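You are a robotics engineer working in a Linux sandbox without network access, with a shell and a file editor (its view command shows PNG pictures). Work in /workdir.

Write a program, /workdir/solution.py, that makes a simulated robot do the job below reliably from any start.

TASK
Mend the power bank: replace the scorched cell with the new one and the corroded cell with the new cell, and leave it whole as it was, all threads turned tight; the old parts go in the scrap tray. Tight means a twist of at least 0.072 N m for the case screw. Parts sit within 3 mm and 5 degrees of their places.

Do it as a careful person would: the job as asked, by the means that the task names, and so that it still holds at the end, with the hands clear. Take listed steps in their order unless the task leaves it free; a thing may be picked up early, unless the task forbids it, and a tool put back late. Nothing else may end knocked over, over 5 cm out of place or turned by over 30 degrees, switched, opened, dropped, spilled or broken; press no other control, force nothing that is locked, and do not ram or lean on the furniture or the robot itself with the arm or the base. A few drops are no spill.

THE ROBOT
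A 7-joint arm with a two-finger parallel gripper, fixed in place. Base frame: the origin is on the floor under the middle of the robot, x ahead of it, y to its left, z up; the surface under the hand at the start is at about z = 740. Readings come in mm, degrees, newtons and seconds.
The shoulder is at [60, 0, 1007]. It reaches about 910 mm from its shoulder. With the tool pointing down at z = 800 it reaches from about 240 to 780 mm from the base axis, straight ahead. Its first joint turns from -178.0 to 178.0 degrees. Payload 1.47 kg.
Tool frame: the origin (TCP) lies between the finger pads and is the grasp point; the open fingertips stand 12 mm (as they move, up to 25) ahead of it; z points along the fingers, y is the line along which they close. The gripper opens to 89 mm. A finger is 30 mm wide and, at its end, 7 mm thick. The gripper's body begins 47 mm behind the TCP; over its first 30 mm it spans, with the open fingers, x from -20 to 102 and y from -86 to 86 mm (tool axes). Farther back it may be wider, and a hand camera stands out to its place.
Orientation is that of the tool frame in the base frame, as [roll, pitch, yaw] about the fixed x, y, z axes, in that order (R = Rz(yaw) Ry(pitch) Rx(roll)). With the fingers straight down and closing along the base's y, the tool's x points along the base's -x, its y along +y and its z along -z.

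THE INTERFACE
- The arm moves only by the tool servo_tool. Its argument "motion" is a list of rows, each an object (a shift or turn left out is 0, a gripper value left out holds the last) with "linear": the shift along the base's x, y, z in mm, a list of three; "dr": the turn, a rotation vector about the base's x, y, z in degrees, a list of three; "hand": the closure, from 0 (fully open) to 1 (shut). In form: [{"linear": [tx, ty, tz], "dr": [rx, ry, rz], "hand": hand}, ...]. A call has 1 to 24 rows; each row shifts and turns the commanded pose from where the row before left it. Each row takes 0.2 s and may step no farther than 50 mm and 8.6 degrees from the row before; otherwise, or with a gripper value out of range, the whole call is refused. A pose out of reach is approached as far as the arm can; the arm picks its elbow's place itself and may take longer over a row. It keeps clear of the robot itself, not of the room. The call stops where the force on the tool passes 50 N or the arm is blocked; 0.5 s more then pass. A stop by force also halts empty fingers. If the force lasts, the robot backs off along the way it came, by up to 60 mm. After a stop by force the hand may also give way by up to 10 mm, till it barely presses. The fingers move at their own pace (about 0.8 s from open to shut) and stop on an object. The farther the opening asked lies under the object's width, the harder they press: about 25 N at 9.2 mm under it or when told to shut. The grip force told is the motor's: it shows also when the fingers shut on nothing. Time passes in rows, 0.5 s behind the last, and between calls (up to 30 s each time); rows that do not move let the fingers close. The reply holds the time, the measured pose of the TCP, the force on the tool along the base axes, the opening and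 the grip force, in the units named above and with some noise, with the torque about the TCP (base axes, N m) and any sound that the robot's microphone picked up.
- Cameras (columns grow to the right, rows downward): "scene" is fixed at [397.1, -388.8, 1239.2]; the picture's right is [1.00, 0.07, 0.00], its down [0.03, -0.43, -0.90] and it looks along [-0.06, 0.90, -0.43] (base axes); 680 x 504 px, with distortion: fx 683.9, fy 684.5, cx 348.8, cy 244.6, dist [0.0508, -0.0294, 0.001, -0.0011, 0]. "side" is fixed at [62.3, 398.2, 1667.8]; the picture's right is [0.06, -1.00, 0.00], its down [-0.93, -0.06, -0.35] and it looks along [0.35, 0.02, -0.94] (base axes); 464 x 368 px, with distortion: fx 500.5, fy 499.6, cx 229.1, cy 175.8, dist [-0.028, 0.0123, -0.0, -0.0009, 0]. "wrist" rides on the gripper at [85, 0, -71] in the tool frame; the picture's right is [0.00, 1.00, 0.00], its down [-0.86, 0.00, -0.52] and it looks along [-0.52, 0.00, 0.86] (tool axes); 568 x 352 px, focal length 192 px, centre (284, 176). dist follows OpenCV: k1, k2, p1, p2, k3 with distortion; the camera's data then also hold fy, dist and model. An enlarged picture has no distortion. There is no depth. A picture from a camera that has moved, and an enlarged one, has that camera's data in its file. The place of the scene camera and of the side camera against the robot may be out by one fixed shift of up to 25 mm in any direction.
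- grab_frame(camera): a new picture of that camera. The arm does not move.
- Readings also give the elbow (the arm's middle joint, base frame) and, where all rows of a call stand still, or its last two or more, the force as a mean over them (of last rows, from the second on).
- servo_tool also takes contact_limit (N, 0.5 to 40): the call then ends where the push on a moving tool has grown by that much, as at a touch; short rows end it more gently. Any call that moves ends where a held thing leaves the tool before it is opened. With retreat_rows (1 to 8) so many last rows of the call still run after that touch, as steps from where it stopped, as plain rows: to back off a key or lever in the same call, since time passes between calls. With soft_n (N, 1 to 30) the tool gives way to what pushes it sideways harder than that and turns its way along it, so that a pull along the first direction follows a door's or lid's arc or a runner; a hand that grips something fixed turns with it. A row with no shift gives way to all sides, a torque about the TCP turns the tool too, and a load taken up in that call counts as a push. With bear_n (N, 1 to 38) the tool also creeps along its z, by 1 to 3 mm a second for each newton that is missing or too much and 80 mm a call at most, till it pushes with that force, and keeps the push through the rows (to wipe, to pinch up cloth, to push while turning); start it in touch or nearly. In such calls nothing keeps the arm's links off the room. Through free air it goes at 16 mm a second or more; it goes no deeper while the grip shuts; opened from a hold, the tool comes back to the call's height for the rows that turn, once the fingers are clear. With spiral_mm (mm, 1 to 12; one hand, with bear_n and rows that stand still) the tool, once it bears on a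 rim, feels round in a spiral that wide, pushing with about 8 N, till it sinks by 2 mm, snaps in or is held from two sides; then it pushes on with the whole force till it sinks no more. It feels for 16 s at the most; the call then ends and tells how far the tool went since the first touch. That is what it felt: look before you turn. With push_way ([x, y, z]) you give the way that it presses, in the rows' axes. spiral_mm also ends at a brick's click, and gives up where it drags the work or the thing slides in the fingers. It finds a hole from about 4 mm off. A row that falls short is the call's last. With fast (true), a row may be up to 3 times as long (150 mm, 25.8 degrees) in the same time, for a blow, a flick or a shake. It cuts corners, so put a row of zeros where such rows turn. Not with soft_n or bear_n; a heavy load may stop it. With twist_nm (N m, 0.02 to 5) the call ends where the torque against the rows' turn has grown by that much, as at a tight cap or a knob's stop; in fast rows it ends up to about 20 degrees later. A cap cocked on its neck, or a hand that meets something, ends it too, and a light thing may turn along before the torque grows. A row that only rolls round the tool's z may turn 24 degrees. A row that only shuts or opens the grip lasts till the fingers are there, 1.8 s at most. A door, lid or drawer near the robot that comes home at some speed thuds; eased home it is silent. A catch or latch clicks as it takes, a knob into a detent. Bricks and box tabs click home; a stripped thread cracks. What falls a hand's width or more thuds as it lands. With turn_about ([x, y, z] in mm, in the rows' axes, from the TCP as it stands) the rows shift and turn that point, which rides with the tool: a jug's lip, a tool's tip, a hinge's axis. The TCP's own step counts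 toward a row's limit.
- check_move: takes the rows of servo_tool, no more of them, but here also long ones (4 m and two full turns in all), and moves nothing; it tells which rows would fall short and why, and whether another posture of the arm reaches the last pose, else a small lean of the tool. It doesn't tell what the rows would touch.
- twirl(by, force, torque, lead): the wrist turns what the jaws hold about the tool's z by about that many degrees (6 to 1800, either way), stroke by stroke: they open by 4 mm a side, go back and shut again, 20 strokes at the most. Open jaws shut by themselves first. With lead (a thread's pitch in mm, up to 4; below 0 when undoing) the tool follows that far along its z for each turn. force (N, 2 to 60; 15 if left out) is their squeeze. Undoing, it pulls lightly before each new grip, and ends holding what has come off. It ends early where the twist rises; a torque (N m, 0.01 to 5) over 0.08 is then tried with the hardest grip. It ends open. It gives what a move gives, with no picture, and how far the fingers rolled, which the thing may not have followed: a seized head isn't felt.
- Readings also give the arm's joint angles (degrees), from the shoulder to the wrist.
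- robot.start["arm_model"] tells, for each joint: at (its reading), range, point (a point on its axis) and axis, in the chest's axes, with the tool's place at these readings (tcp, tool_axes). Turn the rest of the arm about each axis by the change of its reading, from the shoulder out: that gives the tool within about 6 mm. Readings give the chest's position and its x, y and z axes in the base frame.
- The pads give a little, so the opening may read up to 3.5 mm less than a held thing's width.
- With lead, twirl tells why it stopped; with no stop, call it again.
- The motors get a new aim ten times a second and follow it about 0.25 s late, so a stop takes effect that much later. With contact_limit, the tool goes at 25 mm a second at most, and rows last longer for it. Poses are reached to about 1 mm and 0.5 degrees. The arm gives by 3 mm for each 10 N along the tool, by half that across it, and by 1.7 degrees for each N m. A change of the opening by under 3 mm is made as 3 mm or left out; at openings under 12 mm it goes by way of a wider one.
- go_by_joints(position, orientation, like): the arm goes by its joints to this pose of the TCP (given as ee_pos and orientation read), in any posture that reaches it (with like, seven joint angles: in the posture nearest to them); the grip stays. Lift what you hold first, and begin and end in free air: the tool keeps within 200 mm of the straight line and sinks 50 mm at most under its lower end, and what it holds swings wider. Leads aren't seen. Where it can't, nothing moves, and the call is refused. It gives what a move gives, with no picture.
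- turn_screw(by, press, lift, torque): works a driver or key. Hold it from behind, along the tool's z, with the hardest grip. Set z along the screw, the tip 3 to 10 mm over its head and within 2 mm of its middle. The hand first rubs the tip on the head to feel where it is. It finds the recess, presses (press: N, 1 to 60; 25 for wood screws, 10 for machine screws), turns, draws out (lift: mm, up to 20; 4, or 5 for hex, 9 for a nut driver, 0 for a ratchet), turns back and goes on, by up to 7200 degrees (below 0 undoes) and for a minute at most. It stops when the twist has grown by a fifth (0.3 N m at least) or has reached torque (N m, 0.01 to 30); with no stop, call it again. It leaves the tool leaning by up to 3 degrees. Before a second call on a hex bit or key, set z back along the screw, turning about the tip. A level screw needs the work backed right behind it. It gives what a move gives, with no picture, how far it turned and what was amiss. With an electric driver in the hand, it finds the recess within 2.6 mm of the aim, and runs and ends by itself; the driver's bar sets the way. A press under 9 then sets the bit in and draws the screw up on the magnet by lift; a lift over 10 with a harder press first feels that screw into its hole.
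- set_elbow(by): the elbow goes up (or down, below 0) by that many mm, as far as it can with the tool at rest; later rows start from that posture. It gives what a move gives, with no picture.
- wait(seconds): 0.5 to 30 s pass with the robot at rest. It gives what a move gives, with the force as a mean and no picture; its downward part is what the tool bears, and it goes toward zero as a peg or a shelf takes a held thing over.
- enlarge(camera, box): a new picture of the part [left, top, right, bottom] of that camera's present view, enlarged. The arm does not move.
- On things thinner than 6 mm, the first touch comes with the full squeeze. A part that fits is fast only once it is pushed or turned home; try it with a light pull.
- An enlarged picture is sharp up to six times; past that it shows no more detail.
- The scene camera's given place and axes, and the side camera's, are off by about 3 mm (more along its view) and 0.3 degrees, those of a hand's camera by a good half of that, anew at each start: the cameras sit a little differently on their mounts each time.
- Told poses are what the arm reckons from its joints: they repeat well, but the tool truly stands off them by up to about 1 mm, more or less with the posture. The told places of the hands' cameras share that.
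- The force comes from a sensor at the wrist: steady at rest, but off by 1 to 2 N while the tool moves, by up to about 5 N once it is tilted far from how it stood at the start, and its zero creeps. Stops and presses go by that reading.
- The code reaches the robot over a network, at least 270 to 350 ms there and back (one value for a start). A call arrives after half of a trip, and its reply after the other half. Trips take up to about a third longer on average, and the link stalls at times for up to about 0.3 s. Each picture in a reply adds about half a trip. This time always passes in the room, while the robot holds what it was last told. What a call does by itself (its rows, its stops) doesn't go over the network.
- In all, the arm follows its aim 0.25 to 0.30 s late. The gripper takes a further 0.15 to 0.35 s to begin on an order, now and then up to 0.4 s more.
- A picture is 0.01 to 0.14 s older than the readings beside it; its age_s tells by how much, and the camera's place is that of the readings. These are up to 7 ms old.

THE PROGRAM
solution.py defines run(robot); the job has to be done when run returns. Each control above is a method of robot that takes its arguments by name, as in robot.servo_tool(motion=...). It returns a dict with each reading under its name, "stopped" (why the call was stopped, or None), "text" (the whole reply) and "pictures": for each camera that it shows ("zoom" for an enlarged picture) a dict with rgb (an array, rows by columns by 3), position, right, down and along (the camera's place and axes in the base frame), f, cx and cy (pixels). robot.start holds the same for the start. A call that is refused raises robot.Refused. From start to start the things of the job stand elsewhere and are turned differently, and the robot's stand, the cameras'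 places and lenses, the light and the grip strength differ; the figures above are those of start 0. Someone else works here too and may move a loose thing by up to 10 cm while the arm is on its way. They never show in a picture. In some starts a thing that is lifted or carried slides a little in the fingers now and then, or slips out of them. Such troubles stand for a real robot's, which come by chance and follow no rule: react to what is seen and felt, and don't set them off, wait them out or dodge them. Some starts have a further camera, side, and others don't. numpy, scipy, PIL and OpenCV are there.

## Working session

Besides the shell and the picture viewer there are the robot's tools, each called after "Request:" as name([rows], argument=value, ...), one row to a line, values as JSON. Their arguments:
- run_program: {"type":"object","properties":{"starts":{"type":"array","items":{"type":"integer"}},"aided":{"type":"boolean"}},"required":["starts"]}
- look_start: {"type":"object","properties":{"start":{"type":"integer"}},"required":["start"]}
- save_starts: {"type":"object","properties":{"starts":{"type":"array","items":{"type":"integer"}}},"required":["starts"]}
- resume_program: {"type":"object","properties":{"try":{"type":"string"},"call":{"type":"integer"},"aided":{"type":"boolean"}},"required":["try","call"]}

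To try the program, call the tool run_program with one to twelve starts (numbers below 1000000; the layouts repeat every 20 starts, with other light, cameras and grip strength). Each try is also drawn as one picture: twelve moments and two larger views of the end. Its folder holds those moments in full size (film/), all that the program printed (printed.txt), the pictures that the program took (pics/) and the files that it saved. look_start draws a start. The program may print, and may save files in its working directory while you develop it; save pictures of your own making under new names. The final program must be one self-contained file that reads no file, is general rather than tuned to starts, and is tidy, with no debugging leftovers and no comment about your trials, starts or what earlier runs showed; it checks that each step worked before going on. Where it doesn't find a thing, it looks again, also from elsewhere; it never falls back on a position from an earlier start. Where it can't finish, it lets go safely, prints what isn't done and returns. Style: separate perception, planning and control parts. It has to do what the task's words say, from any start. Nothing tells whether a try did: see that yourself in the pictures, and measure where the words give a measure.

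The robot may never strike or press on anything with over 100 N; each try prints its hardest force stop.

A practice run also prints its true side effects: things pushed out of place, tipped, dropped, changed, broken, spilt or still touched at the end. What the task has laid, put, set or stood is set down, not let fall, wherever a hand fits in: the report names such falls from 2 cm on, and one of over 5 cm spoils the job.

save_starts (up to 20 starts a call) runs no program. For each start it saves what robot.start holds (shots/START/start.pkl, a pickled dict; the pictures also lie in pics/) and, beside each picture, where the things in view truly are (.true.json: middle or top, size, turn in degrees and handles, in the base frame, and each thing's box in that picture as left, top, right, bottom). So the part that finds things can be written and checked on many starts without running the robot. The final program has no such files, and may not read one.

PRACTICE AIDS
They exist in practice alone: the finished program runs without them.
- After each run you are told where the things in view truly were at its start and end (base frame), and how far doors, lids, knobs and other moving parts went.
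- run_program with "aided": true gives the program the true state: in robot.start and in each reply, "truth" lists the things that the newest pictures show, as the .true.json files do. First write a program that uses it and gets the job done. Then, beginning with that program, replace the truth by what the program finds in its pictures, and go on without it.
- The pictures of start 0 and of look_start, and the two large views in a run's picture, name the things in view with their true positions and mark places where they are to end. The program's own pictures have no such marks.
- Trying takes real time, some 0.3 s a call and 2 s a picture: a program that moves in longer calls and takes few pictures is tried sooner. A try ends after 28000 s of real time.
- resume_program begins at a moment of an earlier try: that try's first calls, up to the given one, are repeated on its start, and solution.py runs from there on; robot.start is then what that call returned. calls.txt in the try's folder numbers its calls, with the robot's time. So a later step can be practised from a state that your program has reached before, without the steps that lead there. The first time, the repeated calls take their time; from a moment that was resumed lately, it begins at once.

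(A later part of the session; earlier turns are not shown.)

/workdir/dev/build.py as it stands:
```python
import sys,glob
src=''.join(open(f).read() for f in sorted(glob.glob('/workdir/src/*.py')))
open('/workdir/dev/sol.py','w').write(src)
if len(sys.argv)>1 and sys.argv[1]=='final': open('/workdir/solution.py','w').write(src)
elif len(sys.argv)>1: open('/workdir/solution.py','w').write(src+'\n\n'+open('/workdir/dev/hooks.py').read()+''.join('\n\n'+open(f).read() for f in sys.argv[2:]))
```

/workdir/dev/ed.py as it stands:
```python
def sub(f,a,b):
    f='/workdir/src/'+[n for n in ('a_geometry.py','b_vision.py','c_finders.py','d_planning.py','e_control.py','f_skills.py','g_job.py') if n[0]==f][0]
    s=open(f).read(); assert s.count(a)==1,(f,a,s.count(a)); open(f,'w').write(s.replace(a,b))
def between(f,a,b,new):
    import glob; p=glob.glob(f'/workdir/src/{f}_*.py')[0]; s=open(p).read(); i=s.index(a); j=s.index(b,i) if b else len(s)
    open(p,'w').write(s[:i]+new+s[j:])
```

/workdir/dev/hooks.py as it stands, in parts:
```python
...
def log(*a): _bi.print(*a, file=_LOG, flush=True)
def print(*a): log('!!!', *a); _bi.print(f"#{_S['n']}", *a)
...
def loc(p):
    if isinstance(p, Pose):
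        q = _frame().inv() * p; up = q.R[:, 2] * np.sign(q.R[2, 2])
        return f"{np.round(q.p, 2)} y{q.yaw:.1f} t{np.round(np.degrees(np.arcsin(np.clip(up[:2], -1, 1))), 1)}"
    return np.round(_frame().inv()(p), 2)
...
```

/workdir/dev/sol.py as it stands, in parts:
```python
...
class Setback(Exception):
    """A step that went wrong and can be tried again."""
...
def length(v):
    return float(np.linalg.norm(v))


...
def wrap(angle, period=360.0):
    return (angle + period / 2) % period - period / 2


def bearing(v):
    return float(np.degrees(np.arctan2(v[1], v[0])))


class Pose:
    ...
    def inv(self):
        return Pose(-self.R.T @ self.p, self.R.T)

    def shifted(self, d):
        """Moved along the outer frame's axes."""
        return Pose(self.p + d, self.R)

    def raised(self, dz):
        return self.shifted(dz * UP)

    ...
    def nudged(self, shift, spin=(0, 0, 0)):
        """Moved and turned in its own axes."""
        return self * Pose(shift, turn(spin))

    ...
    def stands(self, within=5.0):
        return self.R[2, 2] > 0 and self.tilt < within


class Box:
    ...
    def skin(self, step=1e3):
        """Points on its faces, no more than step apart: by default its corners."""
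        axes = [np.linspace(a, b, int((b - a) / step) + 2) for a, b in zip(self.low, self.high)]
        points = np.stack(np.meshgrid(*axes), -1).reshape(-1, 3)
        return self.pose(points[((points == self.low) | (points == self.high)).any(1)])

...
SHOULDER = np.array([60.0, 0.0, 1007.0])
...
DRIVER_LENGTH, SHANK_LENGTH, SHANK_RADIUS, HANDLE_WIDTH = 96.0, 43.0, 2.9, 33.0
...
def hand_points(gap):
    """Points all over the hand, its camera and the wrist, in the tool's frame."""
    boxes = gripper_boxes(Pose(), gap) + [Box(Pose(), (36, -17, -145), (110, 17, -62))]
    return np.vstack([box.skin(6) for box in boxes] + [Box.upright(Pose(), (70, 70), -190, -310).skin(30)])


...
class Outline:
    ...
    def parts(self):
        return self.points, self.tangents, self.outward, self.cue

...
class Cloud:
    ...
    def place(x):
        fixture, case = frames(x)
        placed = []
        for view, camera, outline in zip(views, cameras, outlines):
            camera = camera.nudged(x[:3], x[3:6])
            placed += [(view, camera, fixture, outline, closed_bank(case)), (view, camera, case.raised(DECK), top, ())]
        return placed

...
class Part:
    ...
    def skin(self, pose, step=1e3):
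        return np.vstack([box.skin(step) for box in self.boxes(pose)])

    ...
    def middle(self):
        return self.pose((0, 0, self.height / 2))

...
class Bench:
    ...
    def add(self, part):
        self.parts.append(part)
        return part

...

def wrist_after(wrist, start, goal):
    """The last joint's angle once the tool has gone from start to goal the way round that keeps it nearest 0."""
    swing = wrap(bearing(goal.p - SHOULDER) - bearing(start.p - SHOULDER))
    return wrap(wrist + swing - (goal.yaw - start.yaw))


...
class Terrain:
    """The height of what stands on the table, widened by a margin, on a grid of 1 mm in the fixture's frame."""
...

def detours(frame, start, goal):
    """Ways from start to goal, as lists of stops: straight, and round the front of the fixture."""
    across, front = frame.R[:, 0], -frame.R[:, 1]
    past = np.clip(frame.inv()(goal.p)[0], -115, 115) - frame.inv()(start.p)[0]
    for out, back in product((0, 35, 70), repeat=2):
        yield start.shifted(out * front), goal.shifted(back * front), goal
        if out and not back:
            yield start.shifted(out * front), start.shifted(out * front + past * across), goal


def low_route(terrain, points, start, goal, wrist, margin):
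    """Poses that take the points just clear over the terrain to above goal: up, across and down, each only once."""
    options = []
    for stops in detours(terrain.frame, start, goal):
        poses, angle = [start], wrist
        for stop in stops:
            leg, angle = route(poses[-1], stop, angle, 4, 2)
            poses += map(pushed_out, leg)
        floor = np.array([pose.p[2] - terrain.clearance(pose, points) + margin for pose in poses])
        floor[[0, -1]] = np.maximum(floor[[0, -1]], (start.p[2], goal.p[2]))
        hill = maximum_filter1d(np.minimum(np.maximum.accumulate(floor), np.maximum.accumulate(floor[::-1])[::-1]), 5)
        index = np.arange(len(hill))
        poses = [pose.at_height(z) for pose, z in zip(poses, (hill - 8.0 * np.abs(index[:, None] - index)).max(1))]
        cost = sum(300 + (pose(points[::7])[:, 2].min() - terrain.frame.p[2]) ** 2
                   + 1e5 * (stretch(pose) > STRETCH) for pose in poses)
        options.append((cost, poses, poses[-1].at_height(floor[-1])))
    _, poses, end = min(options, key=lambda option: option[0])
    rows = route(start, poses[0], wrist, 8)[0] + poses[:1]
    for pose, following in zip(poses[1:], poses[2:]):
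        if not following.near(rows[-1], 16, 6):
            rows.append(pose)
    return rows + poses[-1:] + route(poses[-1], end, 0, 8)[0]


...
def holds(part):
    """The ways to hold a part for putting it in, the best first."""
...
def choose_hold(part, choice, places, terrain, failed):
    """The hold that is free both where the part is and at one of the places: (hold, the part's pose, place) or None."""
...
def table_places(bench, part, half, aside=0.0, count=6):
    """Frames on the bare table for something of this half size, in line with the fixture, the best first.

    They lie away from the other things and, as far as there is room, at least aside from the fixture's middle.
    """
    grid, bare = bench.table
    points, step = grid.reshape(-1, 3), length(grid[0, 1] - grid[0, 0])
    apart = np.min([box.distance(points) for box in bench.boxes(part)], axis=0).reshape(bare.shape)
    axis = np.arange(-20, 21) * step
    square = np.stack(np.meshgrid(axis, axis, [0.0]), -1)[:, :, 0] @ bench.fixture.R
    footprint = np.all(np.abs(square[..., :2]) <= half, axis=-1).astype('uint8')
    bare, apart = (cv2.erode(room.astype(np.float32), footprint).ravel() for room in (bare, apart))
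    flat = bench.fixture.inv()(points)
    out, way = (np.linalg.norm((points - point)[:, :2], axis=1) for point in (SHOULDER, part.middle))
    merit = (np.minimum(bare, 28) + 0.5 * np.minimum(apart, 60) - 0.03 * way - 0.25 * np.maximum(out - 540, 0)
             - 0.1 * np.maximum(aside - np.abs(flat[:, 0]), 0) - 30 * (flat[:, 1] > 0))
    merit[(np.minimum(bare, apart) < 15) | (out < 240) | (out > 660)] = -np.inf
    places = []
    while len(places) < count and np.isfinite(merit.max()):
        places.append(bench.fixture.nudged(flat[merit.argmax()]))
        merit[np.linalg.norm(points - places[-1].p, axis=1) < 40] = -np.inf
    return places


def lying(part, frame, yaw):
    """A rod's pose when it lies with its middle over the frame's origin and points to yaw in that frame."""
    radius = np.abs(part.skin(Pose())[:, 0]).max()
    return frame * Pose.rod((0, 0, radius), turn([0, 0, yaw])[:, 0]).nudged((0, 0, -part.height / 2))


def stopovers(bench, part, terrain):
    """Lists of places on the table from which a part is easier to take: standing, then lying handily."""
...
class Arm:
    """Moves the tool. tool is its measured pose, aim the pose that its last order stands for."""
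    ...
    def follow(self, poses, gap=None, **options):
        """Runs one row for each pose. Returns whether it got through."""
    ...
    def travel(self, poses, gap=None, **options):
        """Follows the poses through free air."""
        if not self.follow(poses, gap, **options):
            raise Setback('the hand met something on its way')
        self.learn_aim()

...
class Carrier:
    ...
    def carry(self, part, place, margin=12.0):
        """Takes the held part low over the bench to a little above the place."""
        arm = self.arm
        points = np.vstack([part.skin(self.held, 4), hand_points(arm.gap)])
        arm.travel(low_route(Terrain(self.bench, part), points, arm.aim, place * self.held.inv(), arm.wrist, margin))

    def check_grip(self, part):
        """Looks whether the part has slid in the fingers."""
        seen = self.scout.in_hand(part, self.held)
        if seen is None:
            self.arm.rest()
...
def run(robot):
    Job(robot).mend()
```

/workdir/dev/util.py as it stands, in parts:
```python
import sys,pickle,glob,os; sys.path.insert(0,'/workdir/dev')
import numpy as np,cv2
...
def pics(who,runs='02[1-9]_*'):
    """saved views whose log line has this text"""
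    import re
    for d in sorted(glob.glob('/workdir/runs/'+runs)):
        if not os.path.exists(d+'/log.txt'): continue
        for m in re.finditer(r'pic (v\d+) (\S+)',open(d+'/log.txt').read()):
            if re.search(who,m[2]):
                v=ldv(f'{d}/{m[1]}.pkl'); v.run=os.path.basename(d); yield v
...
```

Request:
run_program(starts=[160,161,162,163,164,165,166,167,169,175,176,178])

```text
start 160: the program ran to its end; ended at 1092 s after 460 calls; force stops 0; side effects: none; picture: runs/058_start160/film.png
truly, at the start (base frame, mm): lower case middle [378.0, 364.0, 789.0], turned -45.0 degrees; circuit board middle [378.0, 364.0, 824.0], turned -45.0 degrees; top cover middle [378.0, 364.0, 808.0], turned -45.0 degrees; cell middle [514.0, 189.0, 776.0], turned -45.0 degrees; cell middle [557.0, 146.0, 776.0], turned -45.0 degrees; case screw middle [336.0, 406.0, 833.0], turned -45.0 degrees; case screw middle [420.0, 322.0, 833.0], turned -45.0 degrees; scrap tray top [215.0, 542.0, 742.0], turned -50.0 degrees; scrap tray middle [215.0, 542.0, 755.0], turned -50.0 degrees
truly, at the end (base frame, mm): lower case middle [379.0, 364.0, 789.0], turned -45.0 degrees; circuit board middle [379.0, 365.0, 824.0], turned -45.0 degrees; top cover middle [379.0, 364.0, 808.0], turned -45.0 degrees; cell middle [363.0, 379.0, 782.0], turned -54.0 degrees; cell middle [394.0, 350.0, 782.0], turned -52.0 degrees; case screw middle [337.0, 406.0, 833.0], turned 162.0 degrees; case screw middle [421.0, 322.0, 833.0], turned 167.0 degrees; scorched cell middle [198.0, 560.0, 774.0], turned -45.0 degrees; corroded cell middle [227.0, 528.0, 774.0], turned -45.0 degrees; scrap tray top [215.0, 542.0, 742.0], turned -50.0 degrees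; stubby screwdriver middle [576.0, 208.0, 792.0], turned 51.0 degrees; scrap tray middle [215.0, 542.0, 755.0], turned -50.0 degrees; leaflet middle [504.0, 634.0, 873.0], turned -46.0 degrees
#190 The new cell: it slipped out of the fingers.

start 161: the program ran to its end; ended at 1018 s after 426 calls; force stops 0; side effects: none; picture: runs/058_start161/film.png
truly, at the start (base frame, mm): lower case middle [555.0, 329.0, 789.0], turned -45.0 degrees; circuit board middle [555.0, 329.0, 824.0], turned -45.0 degrees; top cover middle [555.0, 329.0, 808.0], turned -45.0 degrees; cell middle [691.0, 153.0, 776.0], turned -45.0 degrees; cell middle [733.0, 111.0, 776.0], turned -45.0 degrees; case screw middle [513.0, 371.0, 833.0], turned -45.0 degrees; case screw middle [597.0, 287.0, 833.0], turned -45.0 degrees; scrap tray top [438.0, 504.0, 742.0], turned -78.0 degrees
truly, at the end (base frame, mm): lower case middle [555.0, 329.0, 789.0], turned -45.0 degrees; circuit board middle [555.0, 329.0, 824.0], turned -45.0 degrees; top cover middle [556.0, 329.0, 808.0], turned -45.0 degrees; cell middle [540.0, 344.0, 782.0], turned -45.0 degrees; cell middle [570.0, 314.0, 782.0], turned -45.0 degrees; case screw middle [513.0, 371.0, 833.0], turned 165.0 degrees; case screw middle [597.0, 287.0, 833.0], turned 167.0 degrees; scorched cell middle [433.0, 528.0, 774.0], turned -45.0 degrees; corroded cell middle [443.0, 485.0, 774.0], turned -45.0 degrees; scrap tray top [438.0, 504.0, 742.0], turned -78.0 degrees; stubby screwdriver middle [757.0, 177.0, 792.0], turned 89.0 degrees; scrap tray middle [438.0, 504.0, 755.0], turned -78.0 degrees; leaflet middle [797.0, 518.0, 873.0], turned -52.0 degrees

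start 162: the program ran to its end; ended at 961 s after 419 calls; force stops 0; side effects: none; picture: runs/058_start162/film.png
truly, at the start (base frame, mm): lower case middle [378.0, 293.0, 789.0], turned -45.0 degrees; circuit board middle [378.0, 293.0, 824.0], turned -45.0 degrees; top cover middle [378.0, 293.0, 808.0], turned -45.0 degrees; cell middle [514.0, 118.0, 776.0], turned -45.0 degrees; cell middle [557.0, 76.0, 776.0], turned -45.0 degrees; case screw middle [336.0, 335.0, 833.0], turned -45.0 degrees; case screw middle [420.0, 251.0, 833.0], turned -45.0 degrees; scrap tray top [246.0, 516.0, 742.0], turned -57.0 degrees; stubby screwdriver middle [578.0, 143.0, 792.0], turned -3.0 degrees
truly, at the end (base frame, mm): lower case middle [379.0, 294.0, 789.0], turned -45.0 degrees; circuit board middle [379.0, 293.0, 824.0], turned -45.0 degrees; top cover middle [379.0, 294.0, 808.0], turned -45.0 degrees; cell middle [364.0, 308.0, 782.0], turned -45.0 degrees; cell middle [394.0, 279.0, 782.0], turned -46.0 degrees; case screw middle [337.0, 336.0, 833.0], turned 172.0 degrees; case screw middle [421.0, 251.0, 833.0], turned 167.0 degrees; scorched cell middle [234.0, 535.0, 774.0], turned -45.0 degrees; corroded cell middle [257.0, 498.0, 774.0], turned -45.0 degrees; scrap tray top [246.0, 516.0, 742.0], turned -57.0 degrees; stubby screwdriver middle [577.0, 138.0, 792.0], turned 50.0 degrees; scrap tray middle [246.0, 516.0, 755.0], turned -57.0 degrees; leaflet middle [606.0, 507.0, 873.0], turned -25.0 degrees

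start 163: the program ran to its end; ended at 1134 s after 475 calls; force stops 0; side effects: none; picture: runs/058_start163/film.png
truly, at the start (base frame, mm): lower case middle [520.0, 223.0, 789.0], turned -45.0 degrees; circuit board middle [520.0, 223.0, 824.0], turned -45.0 degrees; top cover middle [520.0, 223.0, 808.0], turned -45.0 degrees; cell middle [655.0, 47.0, 776.0], turned -45.0 degrees; cell middle [698.0, 5.0, 776.0], turned -45.0 degrees; case screw middle [478.0, 265.0, 833.0], turned -45.0 degrees; case screw middle [562.0, 181.0, 833.0], turned -45.0 degrees; scrap tray top [361.0, 444.0, 742.0], turned -57.0 degrees
truly, at the end (base frame, mm): lower case middle [520.0, 223.0, 789.0], turned -45.0 degrees; circuit board middle [520.0, 223.0, 824.0], turned -45.0 degrees; top cover middle [521.0, 223.0, 808.0], turned -45.0 degrees; cell middle [505.0, 237.0, 782.0], turned -45.0 degrees; cell middle [535.0, 207.0, 782.0], turned -45.0 degrees; case screw middle [478.0, 265.0, 833.0], turned 173.0 degrees; case screw middle [562.0, 181.0, 833.0], turned 154.0 degrees; scorched cell middle [351.0, 462.0, 774.0], turned -63.0 degrees; corroded cell middle [375.0, 426.0, 774.0], turned -45.0 degrees; scrap tray top [361.0, 444.0, 742.0], turned -57.0 degrees; stubby screwdriver middle [718.0, 70.0, 792.0], turned 40.0 degrees; scrap tray middle [361.0, 444.0, 755.0], turned -57.0 degrees; leaflet middle [735.0, 413.0, 873.0], turned -35.0 degrees
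#173 The scorched cell: it slipped out of the fingers.

start 164: the program ran to its end; ended at 970 s after 417 calls; force stops 0; side effects: none; picture: runs/058_start164/film.png
truly, at the start (base frame, mm): lower case middle [520.0, 293.0, 789.0], turned -45.0 degrees; circuit board middle [520.0, 293.0, 824.0], turned -45.0 degrees; top cover middle [520.0, 293.0, 808.0], turned -45.0 degrees; cell middle [656.0, 118.0, 776.0], turned -45.0 degrees; cell middle [698.0, 76.0, 776.0], turned -45.0 degrees; case screw middle [478.0, 335.0, 833.0], turned -45.0 degrees; case screw middle [562.0, 251.0, 833.0], turned -45.0 degrees; scrap tray top [272.0, 503.0, 742.0], turned -16.0 degrees; stubby screwdriver middle [719.0, 143.0, 792.0], turned -3.0 degrees
truly, at the end (base frame, mm): lower case middle [520.0, 293.0, 789.0], turned -45.0 degrees; circuit board middle [520.0, 293.0, 824.0], turned -45.0 degrees; top cover middle [520.0, 293.0, 808.0], turned -45.0 degrees; cell middle [506.0, 308.0, 782.0], turned -45.0 degrees; cell middle [535.0, 278.0, 782.0], turned -45.0 degrees; case screw middle [478.0, 335.0, 833.0], turned 167.0 degrees; case screw middle [562.0, 251.0, 833.0], turned 166.0 degrees; scorched cell middle [253.0, 508.0, 774.0], turned -45.0 degrees; corroded cell middle [295.0, 495.0, 774.0], turned -45.0 degrees; scrap tray top [272.0, 503.0, 742.0], turned -16.0 degrees; stubby screwdriver middle [721.0, 142.0, 792.0], turned -21.0 degrees; leaflet middle [711.0, 459.0, 873.0], turned -54.0 degrees; scrap tray middle [272.0, 503.0, 755.0], turned -16.0 degrees

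start 165: the program ran to its end; ended at 1022 s after 437 calls; force stops 0; side effects: none; picture: runs/058_start165/film.png
truly, at the start (base frame, mm): lower case middle [449.0, 223.0, 789.0], turned -45.0 degrees; circuit board middle [449.0, 223.0, 824.0], turned -45.0 degrees; top cover middle [449.0, 223.0, 808.0], turned -45.0 degrees; cell middle [585.0, 47.0, 776.0], turned -45.0 degrees; cell middle [627.0, 5.0, 776.0], turned -45.0 degrees; case screw middle [407.0, 265.0, 833.0], turned -45.0 degrees; scrap tray top [277.0, 476.0, 742.0], turned -65.0 degrees; stubby screwdriver middle [648.0, 72.0, 792.0], turned -3.0 degrees
truly, at the end (base frame, mm): lower case middle [450.0, 223.0, 789.0], turned -45.0 degrees; circuit board middle [450.0, 223.0, 824.0], turned -45.0 degrees; top cover middle [450.0, 222.0, 808.0], turned -45.0 degrees; cell middle [435.0, 237.0, 782.0], turned -44.0 degrees; cell middle [465.0, 207.0, 782.0], turned -45.0 degrees; case screw middle [408.0, 265.0, 833.0], turned 163.0 degrees; case screw middle [492.0, 180.0, 833.0], turned 163.0 degrees; scorched cell middle [268.0, 495.0, 774.0], turned -45.0 degrees; corroded cell middle [287.0, 455.0, 774.0], turned -45.0 degrees; scrap tray top [277.0, 476.0, 742.0], turned -65.0 degrees; stubby screwdriver middle [646.0, 67.0, 792.0], turned 51.0 degrees; scrap tray middle [277.0, 476.0, 755.0], turned -65.0 degrees; leaflet middle [666.0, 481.0, 873.0], turned -38.0 degrees

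start 166: the program ran to its end; ended at 989 s after 417 calls; force stops 0; side effects: none; picture: runs/058_start166/film.png
truly, at the start (base frame, mm): lower case middle [484.0, 258.0, 789.0], turned -45.0 degrees; circuit board middle [484.0, 258.0, 824.0], turned -45.0 degrees; top cover middle [484.0, 258.0, 808.0], turned -45.0 degrees; cell middle [620.0, 83.0, 776.0], turned -45.0 degrees; cell middle [663.0, 40.0, 776.0], turned -45.0 degrees; case screw middle [442.0, 300.0, 833.0], turned -45.0 degrees; case screw middle [526.0, 216.0, 833.0], turned -45.0 degrees; scrap tray top [297.0, 389.0, 742.0], turned -63.0 degrees; stubby screwdriver middle [684.0, 107.0, 792.0], turned -3.0 degrees
truly, at the end (base frame, mm): lower case middle [485.0, 258.0, 789.0], turned -45.0 degrees; circuit board middle [484.0, 258.0, 824.0], turned -45.0 degrees; top cover middle [485.0, 258.0, 808.0], turned -45.0 degrees; cell middle [470.0, 273.0, 782.0], turned -45.0 degrees; cell middle [500.0, 243.0, 782.0], turned -43.0 degrees; case screw middle [443.0, 300.0, 833.0], turned 156.0 degrees; case screw middle [527.0, 216.0, 833.0], turned 168.0 degrees; scorched cell middle [286.0, 411.0, 774.0], turned -46.0 degrees; corroded cell middle [306.0, 371.0, 774.0], turned -45.0 degrees; scrap tray top [297.0, 389.0, 742.0], turned -63.0 degrees; stubby screwdriver middle [685.0, 107.0, 792.0], turned 60.0 degrees; scrap tray middle [297.0, 389.0, 755.0], turned -63.0 degrees; leaflet middle [700.0, 422.0, 873.0], turned -33.0 degrees

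start 167: the program ran to its end; ended at 987 s after 422 calls; force stops 0; side effects: none; picture: runs/058_start167/film.png
truly, at the start (base frame, mm): lower case middle [449.0, 223.0, 789.0], turned -45.0 degrees; top cover middle [449.0, 223.0, 808.0], turned -45.0 degrees; cell middle [585.0, 47.0, 776.0], turned -45.0 degrees; cell middle [627.0, 5.0, 776.0], turned -45.0 degrees; case screw middle [407.0, 265.0, 833.0], turned -45.0 degrees; case screw middle [491.0, 181.0, 833.0], turned -45.0 degrees; scrap tray top [284.0, 467.0, 742.0], turned -81.0 degrees; stubby screwdriver middle [648.0, 72.0, 792.0], turned -3.0 degrees
truly, at the end (base frame, mm): lower case middle [450.0, 223.0, 789.0], turned -45.0 degrees; circuit board middle [450.0, 222.0, 824.0], turned -45.0 degrees; top cover middle [450.0, 222.0, 808.0], turned -45.0 degrees; cell middle [434.0, 237.0, 782.0], turned -45.0 degrees; cell middle [464.0, 207.0, 782.0], turned -45.0 degrees; case screw middle [408.0, 265.0, 833.0], turned 160.0 degrees; case screw middle [492.0, 180.0, 833.0], turned 167.0 degrees; scorched cell middle [280.0, 488.0, 774.0], turned -45.0 degrees; corroded cell middle [287.0, 444.0, 774.0], turned -45.0 degrees; scrap tray top [284.0, 467.0, 742.0], turned -81.0 degrees; stubby screwdriver middle [650.0, 71.0, 792.0], turned 35.0 degrees; scrap tray middle [284.0, 467.0, 755.0], turned -81.0 degrees; leaflet middle [589.0, 504.0, 873.0], turned -39.0 degrees

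start 169: the program ran to its end; ended at 992 s after 428 calls; force stops 0; side effects: none; picture: runs/058_start169/film.png
truly, at the start (base frame, mm): lower case middle [378.0, 293.0, 789.0], turned -45.0 degrees; circuit board middle [378.0, 293.0, 824.0], turned -45.0 degrees; top cover middle [378.0, 293.0, 808.0], turned -45.0 degrees; cell middle [514.0, 118.0, 776.0], turned -45.0 degrees; cell middle [557.0, 76.0, 776.0], turned -45.0 degrees; case screw middle [336.0, 335.0, 833.0], turned -45.0 degrees; case screw middle [420.0, 251.0, 833.0], turned -45.0 degrees; scrap tray top [171.0, 437.0, 742.0], turned -54.0 degrees; scrap tray middle [171.0, 437.0, 755.0], turned -54.0 degrees
truly, at the end (base frame, mm): lower case middle [379.0, 294.0, 789.0], turned -45.0 degrees; circuit board middle [379.0, 294.0, 824.0], turned -45.0 degrees; top cover middle [379.0, 294.0, 808.0], turned -45.0 degrees; cell middle [364.0, 308.0, 782.0], turned -45.0 degrees; cell middle [394.0, 278.0, 782.0], turned -45.0 degrees; case screw middle [337.0, 336.0, 833.0], turned 173.0 degrees; case screw middle [421.0, 251.0, 833.0], turned 167.0 degrees; scorched cell middle [161.0, 455.0, 774.0], turned -45.0 degrees; corroded cell middle [188.0, 419.0, 774.0], turned -45.0 degrees; scrap tray top [171.0, 437.0, 742.0], turned -54.0 degrees; stubby screwdriver middle [579.0, 142.0, 792.0], turned 33.0 degrees; scrap tray middle [171.0, 437.0, 755.0], turned -54.0 degrees; leaflet middle [575.0, 559.0, 873.0], turned -61.0 degrees

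start 175: the program ran to its end; ended at 1225 s after 520 calls; force stops 0; side effects: pb driver on the floor; picture: runs/058_start175/film.png
truly, at the start (base frame, mm): lower case middle [425.0, -10.0, 789.0], turned -90.0 degrees; circuit board middle [425.0, -10.0, 824.0], turned -90.0 degrees; top cover middle [425.0, -10.0, 808.0], turned -90.0 degrees; cell middle [397.0, -230.0, 776.0], turned -90.0 degrees; cell middle [397.0, -290.0, 776.0], turned -90.0 degrees; case screw middle [425.0, 49.0, 833.0], turned -90.0 degrees; case screw middle [425.0, -70.0, 833.0], turned -90.0 degrees; scrap tray top [530.0, 194.0, 742.0], turned -99.0 degrees; scrap tray middle [530.0, 194.0, 755.0], turned -99.0 degrees
truly, at the end (base frame, mm): lower case middle [425.0, -10.0, 789.0], turned -90.0 degrees; circuit board middle [425.0, -11.0, 824.0], turned -90.0 degrees; top cover middle [426.0, -11.0, 808.0], turned -90.0 degrees; cell middle [426.0, 11.0, 782.0], turned -90.0 degrees; cell middle [425.0, -32.0, 782.0], turned -91.0 degrees; case screw middle [425.0, 49.0, 833.0], turned 119.0 degrees; case screw middle [425.0, -70.0, 833.0], turned 120.0 degrees; scorched cell middle [531.0, 216.0, 774.0], turned -90.0 degrees; corroded cell middle [524.0, 173.0, 774.0], turned -90.0 degrees; scrap tray top [530.0, 194.0, 742.0], turned -100.0 degrees; scrap tray middle [530.0, 194.0, 755.0], turned -100.0 degrees; leaflet middle [727.0, 40.0, 873.0], turned -89.0 degrees
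#419 The screwdriver: it slipped out of the fingers.
#468 The screwdriver: it slipped out of the fingers.
#516 Not done: putting the screwdriver back, as the screwdriver is not to be found.

start 176: the program ran to its end; ended at 1014 s after 426 calls; force stops 0; side effects: none; picture: runs/058_start176/film.png
truly, at the start (base frame, mm): lower case middle [484.0, 258.0, 789.0], turned -45.0 degrees; circuit board middle [484.0, 258.0, 824.0], turned -45.0 degrees; top cover middle [484.0, 258.0, 808.0], turned -45.0 degrees; cell middle [620.0, 83.0, 776.0], turned -45.0 degrees; cell middle [663.0, 40.0, 776.0], turned -45.0 degrees; case screw middle [442.0, 300.0, 833.0], turned -45.0 degrees; case screw middle [526.0, 216.0, 833.0], turned -45.0 degrees; scrap tray top [302.0, 343.0, 742.0], turned -51.0 degrees; scrap tray middle [302.0, 343.0, 755.0], turned -51.0 degrees; leaflet middle [683.0, 391.0, 873.0], turned -55.0 degrees; stubby screwdriver middle [684.0, 107.0, 792.0], turned -3.0 degrees
truly, at the end (base frame, mm): lower case middle [485.0, 258.0, 789.0], turned -45.0 degrees; circuit board middle [485.0, 258.0, 824.0], turned -45.0 degrees; top cover middle [485.0, 258.0, 808.0], turned -45.0 degrees; cell middle [471.0, 273.0, 782.0], turned -45.0 degrees; cell middle [500.0, 243.0, 782.0], turned -45.0 degrees; case screw middle [443.0, 300.0, 833.0], turned 156.0 degrees; case screw middle [527.0, 216.0, 833.0], turned 172.0 degrees; scorched cell middle [286.0, 360.0, 774.0], turned -46.0 degrees; corroded cell middle [314.0, 326.0, 774.0], turned -45.0 degrees; scrap tray top [302.0, 343.0, 742.0], turned -51.0 degrees; scrap tray middle [302.0, 343.0, 755.0], turned -51.0 degrees; stubby screwdriver middle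 [685.0, 107.0, 792.0], turned -6.0 degrees; leaflet middle [683.0, 391.0, 873.0], turned -55.0 degrees

start 178: the program ran to its end; ended at 958 s after 417 calls; force stops 0; side effects: none; picture: runs/058_start178/film.png
truly, at the start (base frame, mm): lower case middle [414.0, 329.0, 789.0], turned -45.0 degrees; circuit board middle [414.0, 329.0, 824.0], turned -45.0 degrees; top cover middle [414.0, 329.0, 808.0], turned -45.0 degrees; cell middle [549.0, 153.0, 776.0], turned -45.0 degrees; cell middle [592.0, 111.0, 776.0], turned -45.0 degrees; case screw middle [372.0, 371.0, 833.0], turned -45.0 degrees; case screw middle [456.0, 287.0, 833.0], turned -45.0 degrees; scrap tray top [303.0, 520.0, 742.0], turned -51.0 degrees; scrap tray middle [303.0, 520.0, 755.0], turned -51.0 degrees; leaflet middle [580.0, 503.0, 873.0], turned -47.0 degrees; stubby screwdriver middle [613.0, 178.0, 792.0], turned -3.0 degrees
truly, at the end (base frame, mm): lower case middle [414.0, 329.0, 789.0], turned -45.0 degrees; circuit board middle [414.0, 329.0, 824.0], turned -45.0 degrees; top cover middle [415.0, 329.0, 808.0], turned -45.0 degrees; cell middle [399.0, 344.0, 782.0], turned -45.0 degrees; cell middle [429.0, 314.0, 782.0], turned -45.0 degrees; case screw middle [372.0, 371.0, 833.0], turned 161.0 degrees; case screw middle [456.0, 287.0, 833.0], turned 160.0 degrees; scorched cell middle [290.0, 536.0, 774.0], turned -45.0 degrees; corroded cell middle [319.0, 502.0, 774.0], turned -45.0 degrees; scrap tray top [303.0, 520.0, 742.0], turned -51.0 degrees; stubby screwdriver middle [612.0, 173.0, 792.0], turned 51.0 degrees; leaflet middle [580.0, 503.0, 873.0], turned -47.0 degrees; scrap tray middle [303.0, 520.0, 755.0], turned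 -51.0 degrees
```

```bash
cd /workdir && awk '/^#41[2-9] /{f=1} /^#47[2-9] /{f=0} f' runs/058_start175/log.txt | grep -v "circle<\|pic v\|  fit \|search" | sed 's/ T \[[^]]*\]//; s/ q \[[^]]*\]//' | cut -c1-175; grep -l "screwdriver: it slipped" runs/*/log.txt runs/*/printed.txt | cut -d/ -f2 | sort -u | tr '\n' ' '
```

```text
#413 959s carry<lower<put_back [146.07 -47.79 123.3 ] y161.9 t[-0.8 -0.2] F [-0.1  0.3 -1. ] g 33.4 27.4 q7 -88  
#414 963s carry<lower<put_back [249.95  27.48 123.6 ] y101.1 t[-0.3  0.6] F [-0.2 -0.  -0.7] g 33.4 27.5 q7 -49  
#415 964s reach<lower<put_back [249.75  27.38 123.6 ] y101.2 t[-0.3  0.6] F [-0.3 -0.  -0.8] g 33.4 27.6 q7 -49  
#416 970s feel<lower<put_back [250.55  27.68  95.4 ] y101.2 t[-0.3  0.5] F [-0.2 -0.   0. ] g 33.4 0.0 q7 -52  
#417 971s feel<lower<put_back [250.55  27.68  95.5 ] y101.2 t[-0.3  0.6] F [-0.3 -0.2  0.4] g 33.4 27.6 q7 -52 STOP stopped in row 3: the force on the tool changed by as much 
#418 973s rise<lower<put_back [250.35  27.98 100.1 ] y101.2 t[-0.7  0.9] F [-0.2  0.3 -0.6] g 33.4 27.5 q7 -51  
#419 977s carry<measure_tip<lower [114.06 -41.24 139.5 ] y143.8 t[-1.2 -0.1] F [-0.1 -0.1  0.2] g 16.7 1.7 q7 -64 STOP stopped in row 18: the held thing left the tool; the com
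!!! The screwdriver: it slipped out of the fingers.
#420 979s open<let_go<with_driver [113.96 -41.24 139.5 ] y143.8 t[-1.1 -0. ] F [-0.2 -0.   0.1] g 53.6 0.0 q7 -64  
#421 980s rise<let_go<with_driver [114.06 -41.44 149.2 ] y143.8 t[-1.1 -0. ] F [-0.1 -0.2  0. ] g 53.6 0.2 q7 -64  
  > spots [(0.48, [117.0, -48.0, 21.0]), (-0.09, [155.0, -33.0, 21.0])]
  > find_resting None
  > spots [(-0.45, [167.0, -33.0, 59.0]), (-0.61, [216.0, -18.0, 101.0]), (-0.78, [205.0, 20.0, 96.0])]
  > fallen None [0.24, 0.21, 0.24, 0.26, 0.19, 0.33, 0.21, 0.22, 0.22, 0.16, 0.26]
  > spots [(0.64, [116.0, -46.0, 21.0]), (0.01, [144.0, -44.0, 54.0])]
  > fallen ('[160.74 -32.94   9.02] y-161.4 t[-70.2 -18.2]', [377.0, -125.0, 755.0], [-0.94, -0.31, 0.13]) [0.98, 0.59, 0.98, 0.98, 0.98, 0.98, 0.97, 0.34, 0.26, 0.4, 0.38, 0.
  > choose_hold None
  > choose_hold [('hold', array([-22.2,   0. ,  20. ]), 90), '[160.74 -32.94   9.02] y-161.4 t[-70.2 -18.2]', '[-212.48 -108.34   16.72] y-0.0 t[90. -0.]']
#461 1072s go<take<pick [148.75 -36.68  78.8 ] y-161.7 t[7.3 2.4] F [-0.4  0.2 -0.4] g 14.4 0.0 q7 -142  
#462 1074s take<pick<with_driver [148.85 -36.68  79.  ] y-161.8 t[7.3 2.4] F [-0.8 -0.1 -0.6] g 14.4 0.1 q7 -142  
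#463 1077s reach<take<pick [145.15 -38.59  36.7 ] y-161.8 t[7.3 2.4] F [-0.6 -0.  -0.4] g 14.4 0.1 q7 -144  
#464 1078s reach<take<pick [144.85 -37.49  33.8 ] y-161.8 t[7.2 2.4] F [-0.8 -0.  -0.3] g 14.4 0.1 q7 -144  
#465 1080s open<shut<grasp [144.85 -37.59  33.8 ] y-161.8 t[7.2 2.4] F [-0.6  0.1 -0.4] g 6.1 27.9 q7 -144  
#466 1081s rise<take<pick [144.65 -37.99  40.8 ] y-161.8 t[7.2 2.4] F [-0.7 -0.  -1.2] g 6.1 27.1 q7 -143  
#467 1088s carry<set_down<pick [ -51.6  -134.09   49.8 ] y82.8 t[-0.2 -3. ] F [0.2 0.4 0.2] g 6.1 27.1 q7 -2  
#468 1092s carry<set_down<pick [-193.02 -123.11   53.2 ] y0.2 t[0.2 0.3] F [-0.3 -0.2  0.4] g 0.0 22.4 q7 104 STOP stopped in row 18: the held thing left the tool; the command
!!! The screwdriver: it slipped out of the fingers.
#469 1094s open<let_go<with_driver [-192.92 -122.91   53.2 ] y0.2 t[0.2 0.2] F [-0.3 -0.   0.2] g 14.8 0.1 q7 104  {'heard': 'thud'}
#470 1097s rise<let_go<with_driver [-192.72 -123.01  145.5 ] y0.2 t[0.2 0.2] F [-0.1  0.1  0.2] g 14.8 0.1 q7 102  
043_start92 050_start119 058_start175 
```

```bash
cd /workdir && for f in $(grep -l "slipped out" runs/0[45][0-9]_*/log.txt); do r=$(echo $f | cut -d/ -f2); awk -v r=$r '/DROP/{d=NR} /^#[0-9]+ [0-9]+s /{p2=p1; p1=$0} /!!! .*slipped out/{ if (!d || NR-d>6) print r, $3,$4 " | " p2 " | " p1}' $f; done | sed 's/ F \[[^]]*\]//g; s/ T \[[^]]*\]//g; s/ q \[[^]]*\]//g; s/ q7 [-0-9]*//g; s/ t\[[^]]*\]//g; s/STOP stopped in//; s/: the held thing.*//; s/<[a-z_]*<[a-z_]*//g' | grep -v "^04[2]_" | cut -c1-200 | head -30
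```

```text
043_start92 scorched cell: | #182 416s rise [-21.24  -0.81  76.7 ] y179.9 g 16.0 26.6   | #183 420s scrap<replace [-158.64  -11.33  102.1 ] y-179.7 g 0.0 21.5  row 18
043_start92 new cell: | #443 1074s mount<replace [170.56 -41.29 102.1 ] y23.9 g 16.0 27.1   | #444 1078s mount<replace [ 71.76 -52.9  101.7 ] y126.9 g 0.0 22.2  row 18
043_start92 screwdriver: it | #706 1681s rise [253.05  27.52  93.3 ] y73.1 g 33.6 0.2   | #707 1686s measure_tip [129.06 -37.49 140.5 ] y125.3 g 0.0 21.3  row 21
043_start92 screwdriver: it | #785 1860s measure_tip [ 35.66 -60.7  140.6 ] y166.1 g 33.9 26.6   | #786 1862s measure_tip [ -0.04 -51.11 157.6 ] y179.8 g 0.0 21.3  row 5
043_start98 new cell: | #211 473s rise [219.92 -28.57  71.1 ] y-90.3 g 16.0 21.6   | #212 478s mount<replace [142.76 -38.16 102.  ] y-2.8 g 0.0 18.6  row 20
043_start98 new cell: | #352 830s rise [ 248.34 -140.05   41.4 ] y-94.9 g 16.0 21.6   | #353 834s set_down [ 212.78 -130.46   64.  ] y-61.7 g 0.0 16.2  row 12
050_start119 screwdriver: it | #436 986s rise [246.14  32.96  92.9 ] y101.0 g 33.6 20.3   | #437 991s measure_tip [122.19 -36.11 140.2 ] y141.0 g 0.0 15.0  row 18
050_start123 new cell: | #232 529s rise [219.77 -28.52  79.  ] y-180.0 g 16.0 28.1   | #233 533s mount<replace [ 38.82 -50.87 109.6 ] y-180.0 g 0.0 22.5  row 17
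050_start124 board: it | #145 324s rise [  0.38   0.26 111.1 ] y179.9 g 14.0 27.4   | #146 328s set_down [ -5.59 -71.73  45.5 ] y179.9 g 0.0 22.1  row 16
058_start160 new cell: | #189 411s rise [220.54 -29.23  79.  ] y179.9 g 16.0 28.0   | #190 415s carry [ 62.71 -48.49 110.6 ] y179.9 g 0.0 22.9  row 16
058_start163 scorched cell: | #172 381s rise [-20.37  -0.63  77.3 ] y-179.8 g 15.9 27.9   | #173 386s carry [-198.05    5.79  102.3 ] y-179.7 g 0.0 22.8  row 21
058_start175 screwdriver: it | #418 973s rise [250.35  27.98 100.1 ] y101.2 g 33.4 27.5   | #419 977s carry [114.06 -41.24 139.5 ] y143.8 g 16.7 1.7  row 18
058_start175 screwdriver: it | #467 1088s carry [ -51.6  -134.09   49.8 ] y82.8 g 6.1 27.1   | #468 1092s carry [-193.02 -123.11   53.2 ] y0.2 g 0.0 22.4  row 18
```

```bash
cd /workdir && python3 dev/build.py && cp dev/sol.py tmp/sol_prev.py && cp -r src src_058 && python3 - <<'EOF'
import sys; sys.path.insert(0,'/workdir/dev')
from ed import *
between('d','def detours(','def low_route(','''def detours(frame, start, goal, side):
    """Ways from start to goal, as lists of stops: straight, and round the fixture's front (side -1) or back (1)."""
    across, aside = frame.R[:, 0], side * frame.R[:, 1]
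    (x0, y0, _), (x1, y1, _) = frame.inv()([start.p, goal.p])
    past = np.clip(x1, -115, 115) - x0
    for out, back in product((0, 35, 70), repeat=2):
        if any(swerve and side * y + swerve > FARTHEST_ASIDE for y, swerve in ((y0, out), (y1, back))):
            continue
        yield start.shifted(out * aside), goal.shifted(back * aside), goal
        if out and not back:
            yield start.shifted(out * aside), start.shifted(out * aside + past * across), goal


''')
sub('d','def low_route(terrain, points, start, goal, wrist, margin):','def low_route(terrain, points, start, goal, wrist, margin, side):')
sub('d','for stops in detours(terrain.frame, start, goal):','for stops in detours(terrain.frame, start, goal, side):')
sub('d','''def wrist_after(wrist''','''FARTHEST_ASIDE = 105.0  # how far from the fixture's middle line a detour may lead


def wrist_after(wrist''')
sub('d','''    They lie away from the other things and, as far as there is room, at least aside from the fixture's middle.
''','''    They lie away from the other things and, as far as there is room, at least aside from the fixture's middle.
    A rod, which may roll, is given more room to the table's edge.
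''')
sub('d','''    merit = (np.minimum(bare, 28) + 0.5''','''    room = 60 if isinstance(part, Rod) else 28
    merit = (np.minimum(bare, room) + 0.5''')
sub('d','''cv2.erode(room.astype(np.float32), footprint).ravel() for room in (bare, apart))''','''cv2.erode(gaps.astype(np.float32), footprint).ravel() for gaps in (bare, apart))''')
sub('f','''        """Takes the held part low over the bench to a little above the place."""
        arm = self.arm
        points = np.vstack([part.skin(self.held, 4), hand_points(arm.gap)])
        arm.travel(low_route(Terrain(self.bench, part), points, arm.aim, place * self.held.inv(), arm.wrist, margin))
''','''        """Takes the held part low over the bench to a little above the place.

        The upright screwdriver, which would tumble far, goes on the side away from the table's edge.
        """
        arm, goal = self.arm, place * self.held.inv()
        points = np.vstack([part.skin(self.held, 4), hand_points(arm.gap)])
        side = 1 if isinstance(part, Driver) and (arm.aim * self.held).stands(30) else -1
        arm.travel(low_route(Terrain(self.bench, part), points, arm.aim, goal, arm.wrist, margin, side))
''')
EOF
python3 dev/build.py; awk 'length>120 {print FILENAME": "FNR}' src/*.py; cat > tmp/t62.py <<'EOF'
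import sys,time,re,collections; sys.path.insert(0,'/workdir/dev'); sys.path.insert(0,'/workdir/tmp')
from util import *; import sol; from sol import *
seen=set()
for v in pics('look_at_cells|look_at_driver','05[78]_*'):
    lay=int(v.run.split('start')[1])%20; kind='cells' if 'cells' in v.who else 'driver'
    if (lay,kind) in seen or (kind=='cells' and 'open_case' not in v.who): continue
    seen.add((lay,kind)); b=v.bench; I=b.fixture.inv()
    if kind=='cells':
        part=b.parts[7]; part.pose=lying(part,b.fixture.nudged((80,-60,0)),0); T=Terrain(b,part)
        s=[[np.round(I(p((0,0,32)))[:2]).astype(int).tolist() for p in ps][:1] for ps in stopovers(b,part,T)]
        print(lay,'cell',s,'tray',np.round(I(b.tray.p)[:2]),flush=True)
    else:
        d=b.parts[9]; T=Terrain(b,d); plan=choose_hold(d,holds(d),[b.case.nudged((0,0,106),(0,0,180))],T,[])
        hold,start,end=plan; held=hold.tool.inv(); pts=np.vstack([d.skin(held,4),hand_points(33.0)])
        a=(start*hold.tool).raised(7); wr=wrap(bearing(a.p-SHOULDER)-a.yaw)
        r=low_route(T,pts,a,end*hold.tool,wr,28,1); tip=np.array([I((p*held).p) for p in r])
        d.pose=lying(d,b.fixture.nudged((120,-50,0)),180)
        s=[[np.round(I(p((0,0,48)))[:2]).astype(int).tolist() for p in ps][:1] for ps in stopovers(b,d,T)]
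        print(lay,'driver',len(r),'v %.0f..%.0f'%(tip[:,1].min(),tip[:,1].max()),'at u=120',np.round(tip[np.abs(tip[:,0]-120).argmin()]),'stretch %.0f'%max(map(stretch,r)),'stop',s,flush=True)
EOF
python3 tmp/t62.py
```

```text
8 cell [[[18, -81]], [[17, -88]]] tray [-168.  -60.]
8 driver 35 v -0..67 at u=120 [118.  49.  58.] stretch 596 stop [[[-346, -5]]]
9 cell [[[-46, -89]], [[-64, -93]]] tray [-247.  -46.]
9 driver 35 v 0..68 at u=120 [117.  50.  58.] stretch 472 stop [[[18, -90]]]
10 cell [[[56, -84]], [[44, -80]]] tray [-280.  161.]
10 driver 35 v -1..67 at u=120 [118.  50.  58.] stretch 537 stop [[[-195, -74]]]
11 cell [[[-344, -13]], [[-373, -7]]] tray [-179.   43.]
11 driver 35 v -0..67 at u=120 [118.  50.  58.] stretch 471 stop [[[-337, -63]]]
12 cell [[[-137, -80]], []] tray [-317.   74.]
12 driver 36 v -0..69 at u=120 [119.  50.  58.] stretch 473 stop [[[-197, -70]]]
13 cell [[[-174, -36]], [[81, -78]]] tray [-325.  -23.]
13 driver 35 v 0..68 at u=120 [118.  50.  58.] stretch 498 stop [[[-163, -75]]]
14 cell [[[-46, -90]], []] tray [-227.  -74.]
14 driver 35 v -1..67 at u=120 [117.  49.  58.] stretch 506 stop [[[104, -81]]]
15 cell [[[111, -82]], [[36, -82]]] tray [-202.  103.]
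15 driver 35 v 0..68 at u=120 [118.  51.  58.] stretch 413 stop [[[-199, -72]]]
16 cell [[[18, -83]], [[0, -79]]] tray [-188.  -70.]
16 driver 35 v 0..68 at u=120 [118.  50.  58.] stretch 565 stop [[[-368, -9]]]
17 cell [[[19, -83]], [[1, -79]]] tray [-274.   27.]
17 driver 35 v 1..68 at u=120 [117.  50.  58.] stretch 493 stop [[[-150, -83]]]
18 cell [[[-137, -84]], []] tray [-219.   58.]
18 driver 35 v -0..67 at u=120 [117.  50.  58.] stretch 515 stop [[[-328, -77]]]
19 cell [[[118, -83]], [[36, -79]]] tray [-226.   -6.]
19 driver 35 v -1..67 at u=120 [118.  50.  58.] stretch 498 stop [[[37, -79]]]
0 cell [[[29, -88]], [[15, -88]]] tray [-244.   10.]
0 driver 35 v -0..67 at u=120 [117.  49.  58.] stretch 493 stop [[[15, -88]]]
1 cell [[[39, -79]], [[31, -79]]] tray [-208.   43.]
1 driver 35 v 0..68 at u=120 [118.  50.  58.] stretch 631 stop [[[-326, -75]]]
2 cell [[[-135, -84]], [[52, -81]]] tray [-252.   64.]
2 driver 35 v 0..68 at u=120 [117.  50.  58.] stretch 471 stop [[[-319, -77]]]
3 cell [[[-139, -83]], [[41, -80]]] tray [-267.   46.]
3 driver 35 v 0..68 at u=120 [118.  50.  58.] stretch 595 stop [[[105, -80]]]
4 cell [[[-172, -40]], [[1, -78]]] tray [-322.  -27.]
4 driver 35 v -1..67 at u=120 [118.  50.  58.] stretch 606 stop [[[-157, -75]]]
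5 cell [[[-141, -76]], [[46, -80]]] tray [-306.   58.]
5 driver 35 v -0..67 at u=120 [118.  50.  58.] stretch 527 stop [[[-180, -73]]]
6 cell [[[-399, -22]], [[-407, -1]]] tray [-227.  -39.]
6 driver 35 v -0..67 at u=120 [118.  50.  58.] stretch 565 stop [[[-406, -1]]]
7 cell [[[-139, -79]], [[-139, -78]]] tray [-283.   55.]
7 driver 35 v 1..68 at u=120 [118.  50.  58.] stretch 527 stop [[[-167, -72]]]
```

```bash
cd /workdir && python3 - <<'EOF'
import sys; sys.path.insert(0,'/workdir/dev')
from ed import *
sub('d',"    A rod, which may roll, is given more room to the table's edge.\n","    The screwdriver, which rolls in a wide arc, is given more room to the table's edge.\n")
sub('d',"room = 60 if isinstance(part, Rod) else 28","room = 60 if isinstance(part, Driver) else 28")
EOF
cat dev/x9.py; for s in 161 162 164 165 166 167; do grep -n "pic v.* look_at_cover<with_driver\|look_at_cover<with_driver.*pic\|pic v[0-9]* .*look_at_driver" runs/058_start$s/log.txt | head -2 | tr '\n' ' '; echo; done
```

```text
_carry0 = Carrier.carry
_D = {'rng': None, 'done': set(), 'plan': {}}
_KINDS = ('Cell', 'Board', 'Driver', 'Cover')
def _carry(self, part, place, margin=12.0):
    arm = self.arm
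    if _D['rng'] is None: _D['rng'] = np.random.default_rng(int(arm.robot.start['pictures']['wrist']['rgb'].sum()))
    rng = _D['rng']
    points = np.vstack([part.skin(self.held, 4), hand_points(arm.gap)])
    poses = low_route(Terrain(self.bench, part), points, arm.aim, place * self.held.inv(), arm.wrist, margin)
    p = {'Cell': 0.15, 'Board': 0.3, 'Driver': 0.4, 'Cover': 0.0}[type(part).__name__]
    if type(part).__name__ in _KINDS and id(part) not in _D['done'] and len(poses) > 9 and rng.random() < p:
        _D['done'].add(id(part)); k = int(rng.integers(1, len(poses) - 2))
        arm.travel(poses[:k]); arm.holding = None; arm.follow(poses[k:k + 3], arm.gap + 7)
        log('DROP', part.name, k, len(poses), loc(poses[k] * self.held))
        raise Setback('injected drop')
    arm.travel(poses)
Carrier.carry = _carry

_mount0 = Carrier.mount
def _mount(self, part, x, z):
    rng = _D['rng']
    if not isinstance(part, Cell) and rng.random() < 0.5:
        d = turn([0, 0, rng.uniform(0, 360)]) @ (rng.uniform(15, 100), 0, 0)
        for _ in range(50):
            if min(b.distance(part.skin(part.pose.shifted(d), 10)).min() for b in self.bench.boxes(part)) > 25: break
            d = turn([0, 0, rng.uniform(0, 360)]) @ (rng.uniform(15, 100), 0, 0)
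        part.pose = part.rested = part.pose.shifted(d).nudged((0, 0, 0), (0, 0, rng.uniform(-10, 10))); log('DROP fake move', part.name, d)
    _mount0(self, part, x, z)
Carrier.mount = _mount
478:  #379 pic v047 look_at_driver<with_driver<do_up f 486 481:  #381 pic v048 look_at_driver<with_driver<do_up f 490 
471:  #373 pic v046 look_at_driver<with_driver<do_up f 491 474:  #375 pic v047 look_at_driver<with_driver<do_up f 490 
471:  #373 pic v046 look_at_driver<with_driver<do_up f 491 474:  #375 pic v047 look_at_driver<with_driver<do_up f 491 
497:  #393 pic v049 look_at_driver<with_driver<do_up f 488 500:  #395 pic v050 look_at_driver<with_driver<do_up f 490 
469:  #371 pic v046 look_at_driver<with_driver<do_up f 490 472:  #373 pic v047 look_at_driver<with_driver<do_up f 492 
472:  #374 pic v046 look_at_driver<with_driver<do_up f 488 475:  #376 pic v047 look_at_driver<with_driver<do_up f 488 
```

```bash
cd /workdir && cat > dev/x13.py <<'EOF'
_travel0 = Arm.travel
_D = {'rng': None, 'n': 0, 'at': None}
def _travel(arm, poses, gap=None, **k):
    c = _S['job'].carrier
    if _D['rng'] is None:
        _D['rng'] = np.random.default_rng(int(arm.robot.start['pictures']['wrist']['rgb'].sum())); _D['at'] = int(_D['rng'].integers(1, 3))
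    if c and c.held and c.hold.width == HANDLE_WIDTH and length(poses[-1].p - poses[0].p) > 180:
        _D['n'] += 1
        if _D['n'] == _D['at']:
            n = int(len(poses) * _D['rng'].uniform(0.3, 0.7))
            _travel0(arm, poses[:n]); arm.holding = None; arm.follow(poses[n:n + 3], arm.gap + 7)
            log('DROP screwdriver', n, len(poses), loc(poses[n] * c.held))
            raise Setback('injected drop')
    _travel0(arm, poses, gap, **k)
Arm.travel = _travel
EOF
python3 dev/build.py dev dev/x13.py
```

```text
(no output)
```

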